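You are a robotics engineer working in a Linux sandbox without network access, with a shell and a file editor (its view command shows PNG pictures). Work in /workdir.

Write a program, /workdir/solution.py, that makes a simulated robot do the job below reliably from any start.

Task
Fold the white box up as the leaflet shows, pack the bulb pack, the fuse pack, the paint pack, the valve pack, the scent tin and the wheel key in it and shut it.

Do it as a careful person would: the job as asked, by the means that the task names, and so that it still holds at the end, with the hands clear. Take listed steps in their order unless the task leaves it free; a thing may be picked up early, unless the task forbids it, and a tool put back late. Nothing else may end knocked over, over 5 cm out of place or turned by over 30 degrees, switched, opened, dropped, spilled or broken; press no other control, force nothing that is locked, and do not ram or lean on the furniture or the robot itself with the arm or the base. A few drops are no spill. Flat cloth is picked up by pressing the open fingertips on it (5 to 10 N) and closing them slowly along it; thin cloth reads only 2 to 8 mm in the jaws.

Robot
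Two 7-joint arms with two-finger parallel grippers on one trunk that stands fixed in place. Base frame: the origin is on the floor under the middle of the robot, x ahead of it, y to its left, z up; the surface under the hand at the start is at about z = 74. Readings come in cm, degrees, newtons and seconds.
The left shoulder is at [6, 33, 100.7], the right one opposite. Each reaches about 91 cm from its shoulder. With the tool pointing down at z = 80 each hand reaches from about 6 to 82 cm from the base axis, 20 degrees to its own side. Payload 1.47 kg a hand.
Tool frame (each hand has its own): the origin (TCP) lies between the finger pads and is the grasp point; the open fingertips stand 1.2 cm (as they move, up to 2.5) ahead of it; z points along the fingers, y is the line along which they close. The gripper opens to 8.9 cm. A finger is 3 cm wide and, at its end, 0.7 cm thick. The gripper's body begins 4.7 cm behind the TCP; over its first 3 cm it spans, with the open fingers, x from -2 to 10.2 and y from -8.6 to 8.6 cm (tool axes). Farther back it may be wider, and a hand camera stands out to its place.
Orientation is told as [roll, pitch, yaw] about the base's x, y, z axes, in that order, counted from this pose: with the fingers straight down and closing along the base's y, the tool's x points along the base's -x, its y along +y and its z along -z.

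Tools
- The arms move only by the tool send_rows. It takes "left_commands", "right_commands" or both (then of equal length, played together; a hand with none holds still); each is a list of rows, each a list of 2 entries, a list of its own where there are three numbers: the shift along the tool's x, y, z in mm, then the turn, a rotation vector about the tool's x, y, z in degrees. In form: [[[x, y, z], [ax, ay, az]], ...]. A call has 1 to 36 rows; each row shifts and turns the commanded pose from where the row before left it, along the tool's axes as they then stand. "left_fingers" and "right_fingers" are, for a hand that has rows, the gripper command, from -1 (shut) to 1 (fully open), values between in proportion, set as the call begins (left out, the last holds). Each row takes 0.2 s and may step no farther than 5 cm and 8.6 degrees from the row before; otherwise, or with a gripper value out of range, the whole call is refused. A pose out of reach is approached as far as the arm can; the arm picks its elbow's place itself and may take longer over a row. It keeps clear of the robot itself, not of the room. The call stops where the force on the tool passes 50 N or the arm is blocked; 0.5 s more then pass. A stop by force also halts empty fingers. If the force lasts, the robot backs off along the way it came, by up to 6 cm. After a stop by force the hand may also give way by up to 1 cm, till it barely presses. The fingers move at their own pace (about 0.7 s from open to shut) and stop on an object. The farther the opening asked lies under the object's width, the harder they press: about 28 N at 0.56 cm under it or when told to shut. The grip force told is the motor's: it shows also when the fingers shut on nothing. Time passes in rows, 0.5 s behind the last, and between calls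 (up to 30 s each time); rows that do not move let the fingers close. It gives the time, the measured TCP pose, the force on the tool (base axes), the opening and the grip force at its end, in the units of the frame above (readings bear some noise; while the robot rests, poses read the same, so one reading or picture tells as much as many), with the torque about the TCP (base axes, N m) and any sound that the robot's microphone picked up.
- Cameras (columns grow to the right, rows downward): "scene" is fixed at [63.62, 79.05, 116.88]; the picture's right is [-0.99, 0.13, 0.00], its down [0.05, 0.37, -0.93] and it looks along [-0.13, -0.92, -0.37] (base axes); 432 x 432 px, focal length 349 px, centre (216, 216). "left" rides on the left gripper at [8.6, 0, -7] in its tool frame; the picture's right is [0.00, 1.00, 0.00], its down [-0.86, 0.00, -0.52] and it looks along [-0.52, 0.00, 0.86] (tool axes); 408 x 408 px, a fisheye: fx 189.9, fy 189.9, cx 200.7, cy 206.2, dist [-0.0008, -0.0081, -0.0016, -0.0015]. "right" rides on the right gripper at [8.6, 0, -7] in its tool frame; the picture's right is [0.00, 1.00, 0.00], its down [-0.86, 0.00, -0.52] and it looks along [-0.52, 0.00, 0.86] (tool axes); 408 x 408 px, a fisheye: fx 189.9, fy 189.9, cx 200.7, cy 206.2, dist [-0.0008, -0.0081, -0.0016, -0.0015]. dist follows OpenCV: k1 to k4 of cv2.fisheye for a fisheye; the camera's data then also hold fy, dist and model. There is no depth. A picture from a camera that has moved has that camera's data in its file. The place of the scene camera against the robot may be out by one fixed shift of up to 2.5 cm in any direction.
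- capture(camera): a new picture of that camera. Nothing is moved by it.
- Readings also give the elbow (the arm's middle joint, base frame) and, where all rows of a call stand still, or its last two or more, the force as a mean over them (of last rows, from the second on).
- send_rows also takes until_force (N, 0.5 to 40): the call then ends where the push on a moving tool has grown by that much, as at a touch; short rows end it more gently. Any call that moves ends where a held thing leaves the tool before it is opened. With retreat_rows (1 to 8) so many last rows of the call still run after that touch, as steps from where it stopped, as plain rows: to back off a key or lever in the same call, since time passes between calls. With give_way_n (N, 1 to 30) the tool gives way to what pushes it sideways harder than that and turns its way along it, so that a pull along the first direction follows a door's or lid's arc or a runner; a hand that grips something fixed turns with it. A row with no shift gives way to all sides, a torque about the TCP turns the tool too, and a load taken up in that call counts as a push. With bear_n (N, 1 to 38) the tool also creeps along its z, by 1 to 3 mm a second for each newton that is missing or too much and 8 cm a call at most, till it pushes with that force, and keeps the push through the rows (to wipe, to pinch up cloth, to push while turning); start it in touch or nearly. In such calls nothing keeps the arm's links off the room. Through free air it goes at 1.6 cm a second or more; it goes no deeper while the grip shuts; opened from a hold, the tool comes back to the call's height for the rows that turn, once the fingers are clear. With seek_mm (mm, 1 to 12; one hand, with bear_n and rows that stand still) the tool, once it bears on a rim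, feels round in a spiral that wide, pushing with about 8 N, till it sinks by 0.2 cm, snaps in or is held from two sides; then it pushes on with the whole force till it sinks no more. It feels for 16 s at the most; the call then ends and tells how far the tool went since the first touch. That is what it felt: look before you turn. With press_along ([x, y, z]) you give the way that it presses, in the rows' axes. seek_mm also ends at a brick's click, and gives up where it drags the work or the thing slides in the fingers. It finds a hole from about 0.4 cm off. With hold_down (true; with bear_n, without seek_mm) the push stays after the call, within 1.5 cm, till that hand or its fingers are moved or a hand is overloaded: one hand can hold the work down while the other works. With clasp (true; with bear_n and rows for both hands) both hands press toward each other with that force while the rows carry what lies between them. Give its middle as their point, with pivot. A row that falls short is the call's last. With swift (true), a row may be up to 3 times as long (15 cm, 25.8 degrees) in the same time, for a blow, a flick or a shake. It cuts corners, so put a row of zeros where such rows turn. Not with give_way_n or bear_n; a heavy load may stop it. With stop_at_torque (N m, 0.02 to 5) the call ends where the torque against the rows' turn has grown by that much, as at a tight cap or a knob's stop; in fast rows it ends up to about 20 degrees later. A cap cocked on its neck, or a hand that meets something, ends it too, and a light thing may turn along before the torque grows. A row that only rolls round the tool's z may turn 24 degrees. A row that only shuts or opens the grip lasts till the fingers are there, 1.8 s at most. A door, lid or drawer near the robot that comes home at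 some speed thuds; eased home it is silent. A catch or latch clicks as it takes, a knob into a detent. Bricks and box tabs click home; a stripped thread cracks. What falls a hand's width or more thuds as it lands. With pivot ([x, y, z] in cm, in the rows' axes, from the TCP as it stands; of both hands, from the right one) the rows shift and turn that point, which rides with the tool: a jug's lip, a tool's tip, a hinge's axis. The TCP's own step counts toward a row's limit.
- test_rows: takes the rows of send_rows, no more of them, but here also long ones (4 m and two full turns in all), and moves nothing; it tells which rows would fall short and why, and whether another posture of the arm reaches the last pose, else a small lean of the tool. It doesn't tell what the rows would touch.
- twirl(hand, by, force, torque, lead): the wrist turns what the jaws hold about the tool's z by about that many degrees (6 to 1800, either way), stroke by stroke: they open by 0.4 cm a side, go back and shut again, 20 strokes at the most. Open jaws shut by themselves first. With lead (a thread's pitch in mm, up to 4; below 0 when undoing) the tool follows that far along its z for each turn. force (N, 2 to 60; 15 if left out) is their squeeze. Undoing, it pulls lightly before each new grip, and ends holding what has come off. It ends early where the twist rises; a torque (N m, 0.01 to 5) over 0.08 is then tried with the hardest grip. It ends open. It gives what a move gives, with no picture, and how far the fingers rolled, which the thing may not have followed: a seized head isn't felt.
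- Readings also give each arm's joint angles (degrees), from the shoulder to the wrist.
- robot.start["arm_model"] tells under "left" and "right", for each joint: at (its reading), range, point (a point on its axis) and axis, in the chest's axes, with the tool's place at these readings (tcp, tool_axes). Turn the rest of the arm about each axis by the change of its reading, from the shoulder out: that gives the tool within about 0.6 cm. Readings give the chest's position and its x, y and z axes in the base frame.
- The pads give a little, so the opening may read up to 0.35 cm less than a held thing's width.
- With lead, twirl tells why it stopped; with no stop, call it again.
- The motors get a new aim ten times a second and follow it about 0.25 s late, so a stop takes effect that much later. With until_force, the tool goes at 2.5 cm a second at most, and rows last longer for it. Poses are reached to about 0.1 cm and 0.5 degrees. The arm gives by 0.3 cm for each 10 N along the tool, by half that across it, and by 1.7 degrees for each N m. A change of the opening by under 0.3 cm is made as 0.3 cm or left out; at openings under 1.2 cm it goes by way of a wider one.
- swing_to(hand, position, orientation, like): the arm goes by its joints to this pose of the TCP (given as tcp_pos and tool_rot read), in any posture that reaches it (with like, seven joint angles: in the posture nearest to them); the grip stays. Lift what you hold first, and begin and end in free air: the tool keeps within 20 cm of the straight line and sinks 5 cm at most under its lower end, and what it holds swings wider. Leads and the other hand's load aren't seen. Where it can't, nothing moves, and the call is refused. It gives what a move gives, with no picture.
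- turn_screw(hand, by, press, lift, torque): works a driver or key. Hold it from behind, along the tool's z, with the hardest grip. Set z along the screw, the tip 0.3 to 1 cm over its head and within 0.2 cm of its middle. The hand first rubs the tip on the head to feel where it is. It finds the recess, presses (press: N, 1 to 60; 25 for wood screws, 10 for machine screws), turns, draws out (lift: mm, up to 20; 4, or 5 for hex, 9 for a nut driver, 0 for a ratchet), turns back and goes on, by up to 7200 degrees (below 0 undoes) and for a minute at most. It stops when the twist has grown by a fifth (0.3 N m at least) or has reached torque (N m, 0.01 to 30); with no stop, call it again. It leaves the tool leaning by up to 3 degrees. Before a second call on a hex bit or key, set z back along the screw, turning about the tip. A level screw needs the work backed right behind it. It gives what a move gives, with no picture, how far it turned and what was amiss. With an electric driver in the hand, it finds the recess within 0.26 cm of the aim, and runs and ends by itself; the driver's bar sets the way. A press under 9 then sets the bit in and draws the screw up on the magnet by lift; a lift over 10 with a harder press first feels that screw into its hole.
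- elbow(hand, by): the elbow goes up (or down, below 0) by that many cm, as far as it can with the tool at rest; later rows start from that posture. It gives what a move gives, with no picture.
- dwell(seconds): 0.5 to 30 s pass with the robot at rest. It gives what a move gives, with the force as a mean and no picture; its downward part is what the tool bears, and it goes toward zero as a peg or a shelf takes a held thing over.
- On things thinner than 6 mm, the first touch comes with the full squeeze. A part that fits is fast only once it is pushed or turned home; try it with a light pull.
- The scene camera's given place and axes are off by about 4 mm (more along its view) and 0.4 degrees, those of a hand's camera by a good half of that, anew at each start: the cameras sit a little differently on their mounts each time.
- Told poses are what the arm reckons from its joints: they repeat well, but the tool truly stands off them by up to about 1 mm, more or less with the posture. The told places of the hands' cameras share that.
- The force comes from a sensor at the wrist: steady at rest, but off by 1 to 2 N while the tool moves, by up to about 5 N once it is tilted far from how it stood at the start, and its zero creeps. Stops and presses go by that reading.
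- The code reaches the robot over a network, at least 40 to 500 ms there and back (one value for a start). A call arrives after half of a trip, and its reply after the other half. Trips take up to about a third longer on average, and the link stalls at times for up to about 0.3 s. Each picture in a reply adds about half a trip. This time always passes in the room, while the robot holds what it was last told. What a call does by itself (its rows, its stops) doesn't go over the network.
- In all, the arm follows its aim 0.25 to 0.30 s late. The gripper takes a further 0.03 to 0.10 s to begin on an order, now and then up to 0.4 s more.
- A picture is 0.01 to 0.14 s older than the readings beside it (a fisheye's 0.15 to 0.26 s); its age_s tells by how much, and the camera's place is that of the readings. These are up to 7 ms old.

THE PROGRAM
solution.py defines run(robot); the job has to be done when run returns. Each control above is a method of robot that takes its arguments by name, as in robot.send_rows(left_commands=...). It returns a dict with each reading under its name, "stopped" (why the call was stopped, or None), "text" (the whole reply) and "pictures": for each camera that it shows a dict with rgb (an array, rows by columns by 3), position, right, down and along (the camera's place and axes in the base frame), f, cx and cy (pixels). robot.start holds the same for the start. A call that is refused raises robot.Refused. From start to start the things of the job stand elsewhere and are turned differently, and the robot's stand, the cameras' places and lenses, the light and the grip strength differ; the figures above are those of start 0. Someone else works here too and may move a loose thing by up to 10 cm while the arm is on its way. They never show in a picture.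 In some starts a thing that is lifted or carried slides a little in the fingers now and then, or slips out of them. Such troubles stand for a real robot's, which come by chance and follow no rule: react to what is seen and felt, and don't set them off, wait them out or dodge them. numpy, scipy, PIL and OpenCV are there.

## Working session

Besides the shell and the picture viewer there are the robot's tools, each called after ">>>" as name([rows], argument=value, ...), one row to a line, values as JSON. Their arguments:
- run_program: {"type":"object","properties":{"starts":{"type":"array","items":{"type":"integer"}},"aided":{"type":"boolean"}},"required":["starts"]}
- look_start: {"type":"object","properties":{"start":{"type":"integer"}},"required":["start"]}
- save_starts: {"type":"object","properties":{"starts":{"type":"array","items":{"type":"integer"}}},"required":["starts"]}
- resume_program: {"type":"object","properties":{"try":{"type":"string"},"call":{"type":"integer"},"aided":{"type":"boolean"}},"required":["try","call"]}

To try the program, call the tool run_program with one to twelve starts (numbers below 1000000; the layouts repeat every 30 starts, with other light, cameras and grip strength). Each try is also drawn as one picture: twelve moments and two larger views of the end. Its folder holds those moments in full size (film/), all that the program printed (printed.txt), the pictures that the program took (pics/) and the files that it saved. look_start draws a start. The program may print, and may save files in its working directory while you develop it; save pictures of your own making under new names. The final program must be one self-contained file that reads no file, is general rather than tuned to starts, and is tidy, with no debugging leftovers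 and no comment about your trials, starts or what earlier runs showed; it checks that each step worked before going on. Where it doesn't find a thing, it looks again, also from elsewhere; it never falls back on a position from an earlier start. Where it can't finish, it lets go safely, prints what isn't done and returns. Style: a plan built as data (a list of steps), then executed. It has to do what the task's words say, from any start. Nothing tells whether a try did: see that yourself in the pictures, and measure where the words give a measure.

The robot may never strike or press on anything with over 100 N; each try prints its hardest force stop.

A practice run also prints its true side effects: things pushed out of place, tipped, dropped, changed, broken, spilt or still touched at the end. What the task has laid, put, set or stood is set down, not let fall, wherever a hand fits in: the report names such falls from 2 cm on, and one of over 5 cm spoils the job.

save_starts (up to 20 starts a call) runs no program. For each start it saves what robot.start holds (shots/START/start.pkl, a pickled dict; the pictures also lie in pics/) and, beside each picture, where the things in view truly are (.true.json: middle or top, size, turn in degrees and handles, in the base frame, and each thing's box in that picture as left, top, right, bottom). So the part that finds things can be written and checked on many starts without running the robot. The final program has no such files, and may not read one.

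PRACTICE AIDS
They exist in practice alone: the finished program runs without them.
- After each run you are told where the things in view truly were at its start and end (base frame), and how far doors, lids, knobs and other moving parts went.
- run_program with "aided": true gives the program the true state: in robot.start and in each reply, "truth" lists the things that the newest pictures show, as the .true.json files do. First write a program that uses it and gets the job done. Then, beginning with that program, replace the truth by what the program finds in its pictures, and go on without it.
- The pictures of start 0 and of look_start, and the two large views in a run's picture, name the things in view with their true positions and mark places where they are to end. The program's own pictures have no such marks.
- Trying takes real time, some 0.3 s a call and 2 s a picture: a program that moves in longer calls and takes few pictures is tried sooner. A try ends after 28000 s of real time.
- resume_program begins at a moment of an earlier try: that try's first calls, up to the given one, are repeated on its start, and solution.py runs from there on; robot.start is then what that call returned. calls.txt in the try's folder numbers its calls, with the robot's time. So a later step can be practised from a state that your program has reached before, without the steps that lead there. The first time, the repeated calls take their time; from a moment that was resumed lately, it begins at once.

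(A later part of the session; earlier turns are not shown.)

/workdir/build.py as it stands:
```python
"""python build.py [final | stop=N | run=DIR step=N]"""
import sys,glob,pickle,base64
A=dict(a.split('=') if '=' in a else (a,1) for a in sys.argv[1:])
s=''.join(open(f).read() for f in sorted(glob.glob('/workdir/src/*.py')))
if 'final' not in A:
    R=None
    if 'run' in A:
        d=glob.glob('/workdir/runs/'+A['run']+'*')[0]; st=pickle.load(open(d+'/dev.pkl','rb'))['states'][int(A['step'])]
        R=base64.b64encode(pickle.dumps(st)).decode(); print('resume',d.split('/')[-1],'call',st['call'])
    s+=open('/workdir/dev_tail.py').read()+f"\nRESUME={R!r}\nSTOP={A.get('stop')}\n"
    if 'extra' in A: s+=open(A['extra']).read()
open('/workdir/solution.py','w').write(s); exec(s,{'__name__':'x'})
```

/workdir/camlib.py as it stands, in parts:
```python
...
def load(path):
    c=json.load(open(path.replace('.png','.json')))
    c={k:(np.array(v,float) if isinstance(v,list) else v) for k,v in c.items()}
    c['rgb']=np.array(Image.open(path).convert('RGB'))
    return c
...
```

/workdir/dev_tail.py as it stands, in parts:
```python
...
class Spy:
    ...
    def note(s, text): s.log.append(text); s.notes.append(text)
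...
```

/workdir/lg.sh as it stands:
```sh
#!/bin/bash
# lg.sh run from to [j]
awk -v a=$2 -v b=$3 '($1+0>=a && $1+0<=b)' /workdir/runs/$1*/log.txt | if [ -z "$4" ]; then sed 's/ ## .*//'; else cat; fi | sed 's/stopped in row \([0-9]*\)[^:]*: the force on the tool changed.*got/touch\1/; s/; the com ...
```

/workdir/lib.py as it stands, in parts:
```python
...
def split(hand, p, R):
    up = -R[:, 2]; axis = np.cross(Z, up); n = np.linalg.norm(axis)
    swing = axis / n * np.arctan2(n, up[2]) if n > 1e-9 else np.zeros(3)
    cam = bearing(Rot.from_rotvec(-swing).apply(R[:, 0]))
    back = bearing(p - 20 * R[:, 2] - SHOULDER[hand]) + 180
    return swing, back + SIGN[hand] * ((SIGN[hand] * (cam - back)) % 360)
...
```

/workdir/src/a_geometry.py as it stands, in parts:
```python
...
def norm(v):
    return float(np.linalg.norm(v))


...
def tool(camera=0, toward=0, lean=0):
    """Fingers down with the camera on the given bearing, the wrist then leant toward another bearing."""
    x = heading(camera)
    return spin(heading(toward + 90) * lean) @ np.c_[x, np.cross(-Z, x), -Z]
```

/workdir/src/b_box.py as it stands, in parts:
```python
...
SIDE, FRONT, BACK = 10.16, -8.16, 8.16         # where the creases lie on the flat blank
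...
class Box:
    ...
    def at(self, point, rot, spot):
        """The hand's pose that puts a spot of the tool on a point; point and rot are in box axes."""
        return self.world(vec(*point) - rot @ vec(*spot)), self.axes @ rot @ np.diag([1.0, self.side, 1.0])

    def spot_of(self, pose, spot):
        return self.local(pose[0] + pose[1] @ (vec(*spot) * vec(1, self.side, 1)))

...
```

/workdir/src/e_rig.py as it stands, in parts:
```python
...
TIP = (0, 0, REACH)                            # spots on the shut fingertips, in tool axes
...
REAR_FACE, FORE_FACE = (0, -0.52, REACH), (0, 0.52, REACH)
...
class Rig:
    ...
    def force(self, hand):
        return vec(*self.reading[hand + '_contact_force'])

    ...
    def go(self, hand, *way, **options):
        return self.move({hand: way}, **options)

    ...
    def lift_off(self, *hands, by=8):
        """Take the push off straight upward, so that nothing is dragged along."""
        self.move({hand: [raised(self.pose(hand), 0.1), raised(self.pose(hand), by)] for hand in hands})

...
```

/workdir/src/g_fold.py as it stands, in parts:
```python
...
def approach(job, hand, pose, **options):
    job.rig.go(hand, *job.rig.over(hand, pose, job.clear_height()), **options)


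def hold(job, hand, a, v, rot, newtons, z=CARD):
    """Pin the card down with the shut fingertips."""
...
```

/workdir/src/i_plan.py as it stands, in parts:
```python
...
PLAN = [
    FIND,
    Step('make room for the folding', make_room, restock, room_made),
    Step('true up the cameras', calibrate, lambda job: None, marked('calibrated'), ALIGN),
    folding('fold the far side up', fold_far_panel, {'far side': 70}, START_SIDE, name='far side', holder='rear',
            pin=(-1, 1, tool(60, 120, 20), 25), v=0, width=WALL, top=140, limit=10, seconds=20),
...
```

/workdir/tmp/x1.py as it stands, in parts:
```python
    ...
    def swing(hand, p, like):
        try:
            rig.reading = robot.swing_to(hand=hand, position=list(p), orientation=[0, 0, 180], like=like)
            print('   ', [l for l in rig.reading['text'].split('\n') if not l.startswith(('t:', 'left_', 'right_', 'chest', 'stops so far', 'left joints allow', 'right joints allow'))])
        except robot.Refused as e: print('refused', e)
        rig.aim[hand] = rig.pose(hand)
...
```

View /workdir/tmp/m.png

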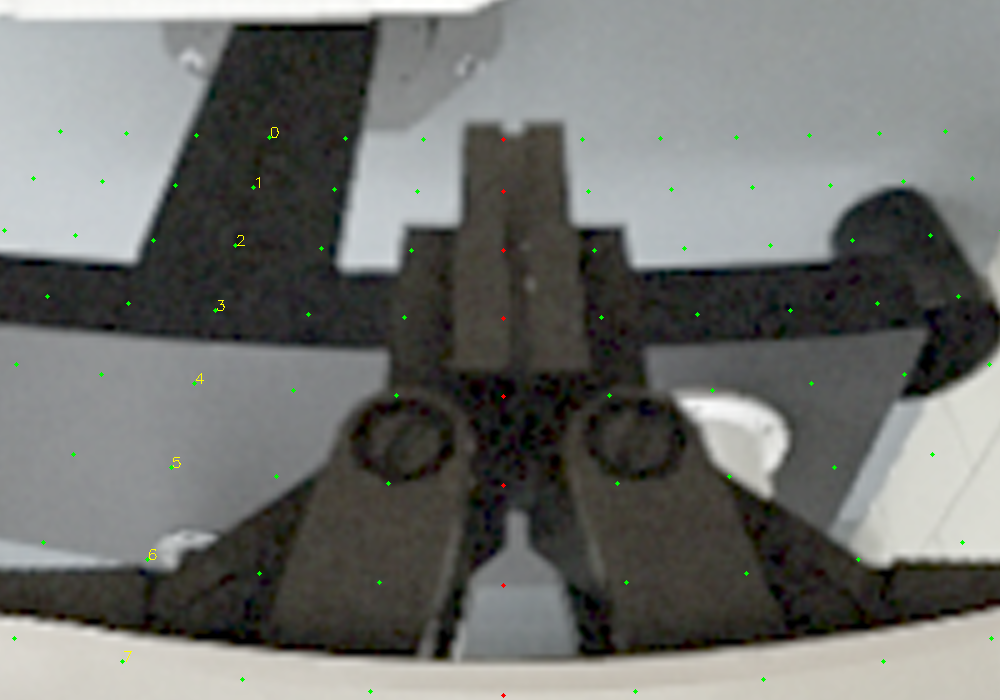

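```bash
cd /workdir && cat > tmp/x2.py <<'E'

def trial(job, attempt):
    rig, box = job.rig, job.box
    approach(job, box.fore, box.at((-9.4, -22, 12), tool(0, -90, 35), TIP), gap=0)
    hold(job, box.rear, -1, 2, tool(-20, 90, 35), 30)
    for lean, inset, t0, dv in ((44, 1.2, -1, 0), (44, 1.2, -1, 0.4), (44, 1.2, -1, -0.4), (35, 1.15, -1, 0), (35, 1.15, -1, 0.4), (35, 1.15, -1, -0.4), (44, 1.6, -3, 0.4), (35, 1.6, -6, 0)):
        rot = tool(0, -90, lean)
        def carrying(t): return box.at(swing((-9.4, FRONT + dv), -Y, 4.95, t, inset, 90 - lean), rot, REAR_FACE)
        p0 = box.spot_of(carrying(t0), REAR_FACE)
        way = [box.at((-9.4, -21.2, 8), rot, REAR_FACE), box.at((-9.4, -19.8, p0[2]), rot, REAR_FACE)]
        rig.go(box.fore, *way); zero = rig.force(box.fore); out = []
        path = [box.at(p0 - Y * d, rot, REAR_FACE) for d in (3, 2, 1.5, 1, 0.5, 0)] + [carrying(t) for t in (4, 8, 14, 20)]
        for i, p in enumerate(path):
            ok = rig.go(box.fore, p, step=0.5); f = (rig.force(box.fore) - zero) @ box.axes; out.append('%.0f,%.0f' % (f[1], f[2]))
            if norm(f) > 12: break
        rig.robot.note(f'{lean} {inset} {t0} {dv} ' + ' | '.join(out))
        rig.go(box.fore, *path[:i + 1][::-1], *way[::-1])
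    rig.lift_off(box.rear)
PLAN[8] = PLAN[8]._replace(act=trial, done=lambda job, a: a > 0, needs=None)
E
python - <<'E'
import pickle
print({k:v['call'] for k,v in pickle.load(open('/workdir/runs/052_start35/dev.pkl','rb'))['states'].items()})
L=pickle.load(open('/workdir/runs/052_start35/dev.pkl','rb'))['looks']
print([(l['step'],l['call'],l['what'][:8]) for l in L])
E
```

```text
{1: 13, 2: 61, 3: 121, 4: 162, 5: 178, 6: 193, 7: 209, 8: 222, 9: 260, 10: 285, 11: 296, 12: 338, 13: 358, 14: 373, 15: 451, 16: 460, 17: 477, 18: 492, 19: 509, 20: 525, 21: 540, 22: 574}
[(2, 75, 'lay the '), (2, 88, 'lay the '), (2, 100, 'lay the '), (2, 113, 'lay the '), (3, 133, 'lay the '), (3, 145, 'start th'), (3, 162, 'fold the'), (4, 178, 'fold the'), (5, 193, 'turn the'), (6, 209, 'turn the'), (7, 222, 'crease t'), (8, 235, 'lay the '), (8, 247, 'raise th'), (8, 260, 'raise th'), (9, 285, 'roll the'), (10, 296, 'lock the'), (11, 309, 'lay the '), (11, 321, 'start th'), (11, 338, 'fold the'), (12, 358, 'fold the'), (13, 373, 'fold the'), (14, 387, 'start th'), (14, 400, 'lay the '), (14, 412, 'lay the '), (14, 425, 'lay the '), (14, 439, 'start th'), (14, 451, 'raise th'), (15, 460, 'pull the'), (16, 477, 'pack the'), (17, 492, 'pack the'), (18, 509, 'pack the'), (19, 525, 'pack the'), (20, 540, 'pack the'), (21, 574, 'pack the'), (22, 598, 'shut the')]
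```

```bash
cd /workdir && python - <<'E'
s=open('build.py').read()
s=s.replace("        R=base64","        if 'call' in A:\n            l=[l for l in pickle.load(open(d+'/dev.pkl','rb'))['looks'] if l['call']==int(A['call'])][0]; st.update(box=l['after'],call=l['call'])\n        R=base64")
open('build.py','w').write(s)
E
python build.py run=052_start35 step=8 call=235 stop=9 extra=tmp/x2.py; grep -h 'lay the' runs/052_start35/notes.txt | cut -c1-100; ./lg.sh 052_start35 62 110 | grep -v capture | cut -c1-140 | head -24
```

```text
resume 052_start35 call 235
[2 c75 t168] lay the blank along  ag0.88 (9.9 -8.7 101.9) 
[2 c88 t198] lay the blank along  ag0.91 (8.7 -8.8 96.9) 
[2 c100 t226] lay the blank along  ag0.91 (7.2 -8.8 93.8) 
[2 c113 t254] lay the blank along  ag0.89 (6.5 -9.1 90.8) 
[3 c133 t298] lay the blank along  ag0.92 (6.0 -8.8 90.2) 
[8 c235 t615] lay the blank along  ag0.82 (5.9 -9.1 89.8) 
[11 c309 t794] lay the blank along  ag0.66 (6.0 -9.2 90.0) 
[14 c400 t1050] lay the blank along  ag0.65 (5.9 -8.9 84.4) fW=91
[14 c412 t1075] lay the blank along  ag0.62 (6.3 -9.0 88.6) 
[14 c425 t1102] lay the blank along  ag0.64 (5.9 -9.0 90.0) 
62 t=137 l p[41.95, 42.03, 101.02] F[-0.4, 0.0, 0.1] g3.67/0.0 | r* p[56.06, -11.03, 83.04] F[-0.2, 0.1, -0.1] g0.0/22.2 
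63 t=141 l p[41.95, 42.04, 101.02] F[-0.3, -0.2, -0.1] g3.67/0.1 | r* p[56.09, -10.98, 76.77] F[0.2, 0.0, 0.5] g0.0/21.9 touch2
64 t=143 l p[41.93, 42.04, 101.03] F[-0.3, -0.2, -0.2] g3.67/0.0 | r* p[56.07, -10.98, 76.75] F[-1.3, -0.9, 9.5] g0.0/21.8 
65 t=144 l p[41.93, 42.04, 101.03] F[-0.3, -0.3, -0.2] g3.67/0.1 | r* p[56.06, -10.98, 76.75] F[-0.2, 0.5, 10.4] g0.0/21.5 
66 t=148 l* p[41.97, 8.19, 83.15] F[-0.2, 0.2, 0.1] g0.0/22.6 | r p[56.06, -10.98, 76.75] F[-0.3, 0.5, 10.3] g0.0/21.4 
67 t=152 l* p[41.91, 8.15, 76.75] F[-0.4, 0.3, 1.2] g0.0/22.1 | r p[56.02, -11.03, 76.74] F[-0.6, -0.3, 1.3] g0.0/21.9 touch2
68 t=154 l p[41.91, 8.15, 76.75] F[-0.6, 0.3, 0.6] g0.0/21.8 | r* p[56.05, -11.01, 76.72] F[-0.6, -0.5, 7.6] g0.0/22.0 
69 t=155 l p[41.91, 8.16, 76.75] F[-0.3, -0.2, 0.5] g0.0/21.7 | r* p[56.05, -11.01, 76.72] F[-1.8, -0.2, 12.3] g0.0/22.1 
70 t=156 l* p[41.89, 8.16, 76.72] F[-2.4, 0.5, 11.6] g0.0/21.5 | r p[56.05, -11.01, 76.72] F[-1.4, 0.1, 11.9] g0.0/21.9 
71 t=164 l* p[42.44, 12.58, 76.73] F[-4.2, 0.8, 13.4] g0.0/21.5 | r* p[40.28, -11.5, 76.74] F[7.0, -1.4, 12.7] g0.0/21.8 
72 t=165 l* p[42.48, 12.64, 84.73] F[0.2, -0.2, 0.0] g0.0/22.9 | r* p[40.31, -11.5, 84.67] F[-0.1, 0.1, -0.2] g0.0/23.0 
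73 t=168 l* p[37.7, 17.96, 99.95] F[-0.3, -0.1, -0.1] g0.0/22.3 | r* p[37.72, -22.03, 99.89] F[-0.1, 0.0, -0.2] g0.0/22.8 
76 t=174 l p[37.7, 17.97, 99.95] F[-0.4, -0.1, -0.2] g0.0/22.7 | r* p[46.92, -11.62, 82.89] F[-0.1, 0.0, -0.1] g0.0/22.8 
77 t=178 l p[37.7, 17.98, 99.95] F[-0.1, -0.4, 0.1] g0.0/22.3 | r* p[46.85, -11.63, 76.74] F[-0.3, -0.6, 1.2] g0.0/21.8 touch2
78 t=179 l p[37.69, 17.98, 99.95] F[-0.1, -0.2, 0.1] g0.0/22.5 | r* p[46.88, -11.6, 76.73] F[-0.9, -1.4, 9.2] g0.0/22.3 
79 t=180 l p[37.68, 17.98, 99.96] F[-0.2, -0.3, 0.0] g0.0/21.9 | r* p[46.87, -11.61, 76.72] F[-1.3, -0.5, 12.4] g0.0/22.2 
80 t=183 l* p[41.92, 11.86, 82.92] F[-0.1, 0.1, -0.2] g0.0/22.1 | r p[46.87, -11.61, 76.72] F[-1.4, -0.6, 12.5] g0.0/22.0 
81 t=187 l* p[41.86, 11.91, 76.75] F[-1.0, -0.3, 1.3] g0.0/22.3 | r p[46.87, -11.62, 76.75] F[-0.6, -0.5, 1.4] g0.0/21.9 touch2
82 t=189 l p[41.95, 11.93, 76.76] F[-0.3, -0.4, 0.3] g0.0/22.6 | r* p[46.87, -11.62, 76.72] F[-2.3, -0.5, 11.5] g0.0/22.4 
83 t=190 l* p[41.95, 11.92, 76.73] F[-1.6, 2.3, 12.3] g0.0/21.9 | r p[46.87, -11.62, 76.72] F[-1.8, -0.4, 11.1] g0.0/21.9 
84 t=194 l* p[42.8, 12.08, 76.71] F[-5.2, 1.7, 14.1] g0.0/21.6 | r* p[41.48, -12.04, 76.73] F[5.1, -0.2, 8.4] g0.0/22.0 
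85 t=195 l* p[42.93, 11.99, 84.69] F[-0.5, -0.2, -0.1] g0.0/22.5 | r* p[41.44, -12.04, 84.7] F[-0.2, 0.4, 0.2] g0.0/22.7 
86 t=198 l* p[37.74, 17.87, 99.99] F[-0.5, -0.1, -0.2] g0.0/22.7 | r* p[37.62, -22.0, 99.95] F[-0.2, 0.1, 0.0] g0.0/22.5 
89 t=204 l p[37.75, 17.9, 99.99] F[-0.5, 0.0, -0.2] g0.0/22.6 | r* p[45.36, -11.76, 82.92] F[0.0, 0.2, 0.2] g0.0/23.0 
```

>>> resume_program(try="052_start35", call=235, aided=true)

```text
start 35: the program ran to its end; ended at 760 s after 75 calls; force stops 0; side effects: none; picture: runs/053_start35/film.png
truly, at the start (base frame, cm): white box middle [54.5, -8.8, 74.1], turned 37.0 degrees; bulb pack middle [44.7, -30.1, 75.7], turned 22.0 degrees; white box inside top [54.4, -8.7, 74.3], turned 37.0 degrees; fuse pack middle [60.0, -41.8, 75.0], turned 37.0 degrees; paint pack middle [57.2, -55.0, 75.3], turned -41.0 degrees; valve pack middle [66.1, 24.3, 75.1], turned 74.0 degrees; scent tin middle [41.2, 27.3, 75.3], turned -169.0 degrees; wheel key middle [52.1, 25.9, 75.8], turned -17.0 degrees; white box lid middle [42.1, 7.7, 74.1], turned to -0.0 degrees (shut 90.0, open 0.0); white box right lid wing middle [51.1, 14.9, 74.1], turned to 0.0 degrees (shut 90.0, open 0.0); white box lid flap middle [36.3, 15.4, 74.1], turned to 0.0 degrees (shut 90.0, open 0.0); white box back wall middle [48.1, -0.3, 74.1], turned to -0.0 degrees (shut 90.0, open 0.0); white box right back ear middle [58.2, 7.1, 74.1], turned to 0.0 degrees (shut 90.0, open 0.0); white box left lid wing middle [32.7, 1.0, 74.1], turned to 0.0 degrees (shut 90.0, open 0.0); white box left side middle [44.4, -16.4, 74.1], turned to 0.0 degrees (shut 90.0, open 0.0); white box left front ear middle [50.9, -24.9, 74.1], turned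 to -0.0 degrees (shut 90.0, open 0.0)
truly, at the end (base frame, cm): white box middle [42.0, -8.8, 74.2], turned -2.0 degrees; bulb pack middle [42.2, -42.6, 75.7], turned -15.0 degrees; white box inside top [42.0, -8.7, 74.3], turned -2.0 degrees; fuse pack middle [60.0, -41.8, 75.0], turned 37.0 degrees; paint pack middle [57.2, -55.0, 75.3], turned -41.0 degrees; valve pack middle [66.1, 24.3, 75.1], turned 74.0 degrees; scent tin middle [42.0, 38.7, 75.3], turned -151.0 degrees; wheel key middle [51.9, 36.6, 75.8], turned -8.0 degrees; white box inner wall middle [41.6, -23.4, 76.7], turned to 1.4 degrees (shut 90.0, open 0.0); white box left front ear middle [34.1, -17.0, 77.0], turned to 78.9 degrees (shut 90.0, open 0.0); white box wall top middle [41.6, -22.0, 74.4], turned to 56.8 degrees (shut 90.0, open 0.0); white box right front ear middle [49.6, -17.4, 77.1], turned to 80.3 degrees (shut 90.0, open 0.0); white box front wall middle [41.7, -19.4, 74.2], turned to 0.0 degrees (shut 90.0, open 0.0); white box lid flap middle [42.9, 21.4, 74.2], turned to 0.0 degrees (shut 90.0, open 0.0); white box lid middle [42.7, 11.8, 74.1], turned to 0.0 degrees (shut 90.0, open 0.0); white box left lid wing middle [31.1, 12.4, 74.2], turned to 0.0 degrees (shut 90.0, open 0.0)
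truly, parts that move: white box lid turns from 90 (shut) to 0 (open) degrees: -0 at the start, -0 to -0 on the way, 0 at the end; white box right lid wing turns from 90 (shut) to 0 (open) degrees: 0 at the start, 0 to 1.4 on the way, 1.4 at the end; white box lid flap turns from 90 (shut) to 0 (open) degrees: 0 at the start, 0 to 0 on the way, 0 at the end; white box back wall turns from 90 (shut) to 0 (open) degrees: -0 at the start, -0 to 14.7 on the way, -0 at the end; white box right back ear turns from 90 (shut) to 0 (open) degrees: 0 at the start, -7.6 to 143.2 on the way, 83.6 at the end; white box left lid wing turns from 90 (shut) to 0 (open) degrees: 0 at the start, 0 to 0 on the way, 0 at the end; white box left side turns from 90 (shut) to 0 (open) degrees: 0 at the start, 0 to 141.7 on the way, 80.7 at the end; white box left front ear turns from 90 (shut) to 0 (open) degrees: -0 at the start, -15 to 140.4 on the way, 78.9 at the end
ALL DONE t=758 troubles 0
```

```bash
cd /workdir && cat runs/053*/notes.txt | cut -c1-200
```

```text
44 1.2 -1 0 0,0 | 0,0 | -0,0 | -3,2 | -10,3 | -14,3
44 1.2 -1 0.4 -0,-0 | -0,0 | 0,0 | -1,1 | -10,4 | -16,3
44 1.2 -1 -0.4 -0,0 | -0,0 | -0,0 | -0,0 | -0,-0 | -2,2 | -3,-0 | -2,-1 | -3,-2 | -4,-2
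35 1.15 -1 0 -0,0 | -0,0 | -1,1 | -1,1 | -3,4 | -12,7
35 1.15 -1 0.4 0,-0 | -0,-0 | -1,1 | -2,3 | -11,7
35 1.15 -1 -0.4 -0,0 | -0,0 | -0,0 | -1,0 | -2,1 | -3,5 | -3,-0 | -3,-1 | -3,-3 | -4,-3
44 1.6 -3 0.4 -0,0 | -0,0 | -2,3 | -6,10
35 1.6 -6 0 -0,0 | -3,5 | -6,11
[8 c75 t758] raise the front wall ag0.82 (5.8 -8.7 88.2) FW=4/0 WT=53/57 fS=78 fFE=78/80 fBE=82 nS=80 nFE=77/79 nBE=80
ALL DONE
```

```bash
cd /workdir && cat > sm.py <<'E'
"""compact summary of runs: repeated steps, troubles, joint extremes"""
import sys,glob,re,numpy as np
for a in sys.argv[1:]:
  for d in sorted(glob.glob('/workdir/runs/'+a+'*')):
    try: N=open(d+'/notes.txt').read().strip().split('\n')
    except Exception: print(d,'no notes'); continue
    seq=[]
    for l in N:
        m=re.match(r'\[(\d+) c(\d+) t\d+\] (\w+)',l)
        if m: seq.append(m[1]+{'lay':'a','start':'s'}.get(m[3],''))
        elif 'TROUBLE' in l: seq.append('<'+l.split('at ',1)[1][:60]+'>')
    J=np.array([[int(x) for x in m.split(',')] for m in re.findall(r'J\[([^\]]*)\]',open(d+'/log.txt').read())])
    print(d.split('/')[-1],N[-1][:40],'|',' '.join(seq),'| Jmax',np.abs(J).max(0), 'swings',open(d+'/log.txt').read().count('## swing_to'))
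E
python sm.py 052
```

```text
052_start30 ALL DONE | 0 1 2a 2a 2 3s 3 4 5 6 7a 7 8a 8 9 10 11s 11 12a 12 13 14a 14s 14 15 16 17 18 19 20 21 22 | Jmax [159  56 132 176 109  89 158] swings 9
052_start31 FAILED at 5 turn the back ears in | 0 1 2a 2 3s 3 4 5 5 5 5 | Jmax [ 73  50  42 139  80  89 151] swings 4
052_start32 ALL DONE | 0 1 2a 2a 2 3s 3 4 5 6 7 8a 8 9 10 11s 11 12 13 14a 14s 14 15 16 17 18 19 20 21 22 | Jmax [137  64 133 175 120  82 156] swings 8
052_start33 ALL DONE | 0 <17: the bulb pack is not in the grip> 1 1 2a 2a 2a 2 3s 3 4 5 6 7 8 9 10 11s 11 12 13 14s 14 15 16 17 18 19 20 21 22 | Jmax [ 96  68  77 174 119  86 154] swings 7
052_start34 ALL DONE | 0 1 2a 2a 2 3s 3 4 5 6 7 8a 8 9 10 11a 11s 11 12 13 14s 14 15 16 <344: the fingers met something at the fuse pack> 17 17 18 19 20 21 22 | Jmax [108  57 104 177 108  88 156] swings 9
052_start35 ALL DONE | 0 <44: the bulb pack is not in the grip> 1 1 2a 2a 2a 2a 2 3a 3s 3 4 5 6 7 8a <242: the arm was stopped: stopped in row 8 (right hand): the> 8 8 9 10 11a 11s 11 12 13 14s 14a 14a 14a 14s 14 15 16 17 18 19 20 21 22 | Jmax [ 84  49 129 176 108  95 157] swings 10
052_start44 FAILED at 5 turn the back ears in | 0 1 2a 2 3s 3 4 5 5 5 5 | Jmax [ 75  43  98 169  80  81 153] swings 6
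052_start49 FAILED at 5 turn the back ears in | 0 1 2a 2a 2a 2 3s 3 4 5 5 5 5 | Jmax [ 50  38 128 158  57  81 164] swings 5
```

```bash
cd /workdir; ls; wc -l src/*; cat build.py; cat dev_tail.py
```

```text
build.py
camlib.py
dev.py
dev_collect.py
dev_tail.py
e1.py
e2.py
e3.py
e4.py
e5.py
e6.py
f1.py
f2.py
f3.py
f4.py
f5.py
f6.py
f7.py
layouts.pkl
layouts.py
lg.sh
lib.py
lk.py
mont.py
pics
runs
shots
sm.py
solution.py
src
start0
steps.py
t.py
tmp
vt.py
   75 src/a_geometry.py
  121 src/b_box.py
  200 src/c_vision.py
  123 src/d_things.py
  168 src/e_rig.py
  141 src/f_look.py
  380 src/g_fold.py
  204 src/h_pack.py
  118 src/i_plan.py
 1530 total
"""python build.py [final | stop=N | run=DIR step=N]"""
import sys,glob,pickle,base64
A=dict(a.split('=') if '=' in a else (a,1) for a in sys.argv[1:])
s=''.join(open(f).read() for f in sorted(glob.glob('/workdir/src/*.py')))
if 'final' not in A:
    R=None
    if 'run' in A:
        d=glob.glob('/workdir/runs/'+A['run']+'*')[0]; st=pickle.load(open(d+'/dev.pkl','rb'))['states'][int(A['step'])]
        if 'call' in A:
            l=[l for l in pickle.load(open(d+'/dev.pkl','rb'))['looks'] if l['call']==int(A['call'])][0]; st.update(box=l['after'],call=l['call'])
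        R=base64.b64encode(pickle.dumps(st)).decode(); print('resume',d.split('/')[-1],'call',st['call'])
    s+=open('/workdir/dev_tail.py').read()+f"\nRESUME={R!r}\nSTOP={A.get('stop')}\n"
    if 'extra' in A: s+=open(A['extra']).read()
open('/workdir/solution.py','w').write(s); exec(s,{'__name__':'x'})


# ======================= DEV =======================
import pickle, base64, time as _time
np.set_printoptions(precision=2, suppress=True, linewidth=200)
SH = {'base': 'B', 'front wall': 'FW', 'wall top': 'WT', 'inner wall': 'IW', 'back wall': 'BW', 'lid': 'LID', 'flap': 'FL', 'far side': 'fS', 'near side': 'nS', 'far front ear': 'fFE', 'near front ear': 'nFE', 'far back ear': 'fBE', 'near back ear': 'nBE', 'far wing': 'fW', 'near wing': 'nW'}
class Spy:
    def __init__(s, robot):
        s.r, s.n, s.start, s.Refused = robot, 0, robot.start, robot.Refused
        s.T, s.fresh, s.log, s.t, s.looks = {}, {}, [], 0, []
        s.eat(robot.start)
    def eat(s, r):
        for t in r.get('truth', []): s.T[t['name']] = t; s.fresh[t['name']] = s.n
        s.t = r.get('t', s.t)
    def __getattr__(s, name):
        def call(**kw):
            r = getattr(s.r, name)(**kw); s.n += 1; s.eat(r)
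            msg = ' / '.join(l for l in r['text'].split('\n') if not l.startswith(('t:', 'left_', 'right_', 'chest', 'stops so far', 'left joints allow', 'right joints allow', 'picture')))
            if name != 'capture':
                s.log.append(f"{s.n} t={s.t:.0f} " + ' | '.join(f"{h[0]}{'*' if h + '_commands' in kw else ''} p{r[h+'_tcp_pos']} F{r[h+'_contact_force']} g{r[h+'_finger_gap']}/{r[h+'_grip_force']}" for h in SIGN) + ' ' + msg[:250] + ' ## ' + name + ' '.join(f" {h[0]}J{[round(q) for q in r[h + '_joint angles']]} E{[round(q) for q in r[h + '_elbow']]}" for h in SIGN))
                if msg and 'left the tool' not in msg and not ('until_force' in kw and ('as much as was asked' in msg or 'no touch' in msg) and ' / ' not in msg): s.note('  !! %d %s' % (s.n, msg[:200]))
            else: s.log.append(f"{s.n} capture {kw}"); s.caps.append(s.n)
            return r
        return call
    def note(s, text): s.log.append(text); s.notes.append(text)
    notes = []; caps = []
def true_folds(spy, box):
    out = {}
    for n in NAMES[1:]:
        k = n.replace('far', 'right' if box.side > 0 else 'left').replace('near', 'left' if box.side > 0 else 'right').replace('wing', 'lid wing').replace('flap', 'lid flap')
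        if 'white box ' + k in spy.T and spy.fresh['white box ' + k] >= spy.caps[-2]: out[n] = spy.T['white box ' + k]['now']
    return out
_last = {}
def changed(n, seen, true):
    old = _last.get(n, (0, 0)); new = (seen, old[1] if true is None else true)
    if abs(new[0] - old[0]) > 3 or abs(new[1] - old[1]) > 3: _last[n] = new; return True
def report(job, spy):
    b = job.box
    if b is None: return ''
    t = true_folds(spy, b); s = ''
    if 'white box' in spy.T:
        w = spy.T['white box']; e = b.centre[:2] - w['centre'][:2]; s = 'ERR%s %.1f tilt%s ' % (e, wrap(b.lid - 90 - w['yaw']), w['tilt']) if norm(e) > 0.25 or w['tilt'] else ''
    return '(%.1f %.1f %.1f) ' % (b.centre[0] - job.edge, b.centre[1], b.lid) + s + ' '.join(f"{SH[n]}={b.folds[n]:.0f}" + (f"/{t[n]:.0f}" if n in t else '') for n in NAMES[1:] if (b.folds[n] > 3 or abs(t.get(n, 0)) > 3) and changed(n, b.folds[n], t.get(n)))
_look, _play = look, box_views
def box_views(job, camera=0, spread=0):
    shots = _play(job, camera, spread); job.last_shots = shots; job.last_caps = job.rig.robot.caps[-2:]; return shots
def run(robot):
    spy = Spy(robot); job = Job(spy); first = 0; states = {}; job.last_shots = []
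    if RESUME:
        st = pickle.loads(base64.b64decode(RESUME)); first = st['step']
        job.edge, job.marks, job.rig.mounts, job.bare = st['edge'], st['marks'], st['mounts'], np.unpackbits(st['bare'])[:job.bare.size].reshape(job.bare.shape) > 0
        job.box = Box(*st['box']); job.things = {t[0]: Thing(*t) for t in st['things']}; job.packed = {t[0]: Thing(*t) for t in st['packed']}
    else: withdraw(job)
    def wrapped(step, number):
        def act(job, attempt):
            if number not in states and job.box:
                states[number] = dict(step=number, call=spy.n, edge=job.edge, marks=set(job.marks), mounts=dict(job.rig.mounts), bare=np.packbits(job.bare), box=(*job.box.centre[:2], job.box.lid, dict(job.box.folds)), things=[tuple(t) for t in job.things.values()], packed=[tuple(t) for t in job.packed.values()])
            spy.log.append(f'--- {number} {step.what} #{attempt}')
            try: step.act(job, attempt)
            except Trouble as e: spy.note(f'  TROUBLE at {spy.n}: {e}'); raise
        def observe(job):
            before = job.box; job.last_shots = []
            try: step.observe(job)
            except Trouble as e: spy.note(f'  TROUBLE (look) at {spy.n}: {e}'); raise
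            finally:
                if job.last_shots and before: spy.looks.append(dict(step=number, what=step.what, caps=job.last_caps, packed=[tuple(t) for t in job.packed.values()], call=spy.n, before=(*before.centre[:2], before.lid, dict(before.folds)), after=(*job.box.centre[:2], job.box.lid, dict(job.box.folds)), truth=true_folds(spy, job.box), T=dict(spy.T), mounts=dict(job.rig.mounts), edge=job.edge, hands=[s.hand for s in job.last_shots]))
                ag = ' ag%.2f ' % agreement(job.last_shots, job.box) if job.last_shots else ' '
                spy.note(f'[{number} c{spy.n} t{spy.t:.0f}] {step.what[:20]}{ag}' + report(job, spy) + ('' if not job.packed else ' in:' + ','.join(n[0] for n in job.packed)))
        return step._replace(act=act, observe=observe, needs=step.needs and wrapped(step.needs, number))
    result = 'ALL DONE'
    import builtins; out = builtins.print; globals()['print'] = lambda *a: None
    try:
        for number, step in list(enumerate(PLAN))[first:STOP]:
            if not carry_out(job, wrapped(step, number)): result = f'FAILED at {number} {step.what}'; break
        if STOP is None: withdraw(job)
    except Exception:
        import traceback; result = traceback.format_exc()
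    open('notes.txt', 'w').write('\n'.join(spy.notes + [result]) + '\n'); open('log.txt', 'w').write('\n'.join(spy.log) + '\n')
    pickle.dump(dict(states=states, looks=spy.looks), open('dev.pkl', 'wb'))
    out(result, 't=%.0f' % spy.t, 'troubles', sum('TROUBLE' in n for n in spy.notes))
```

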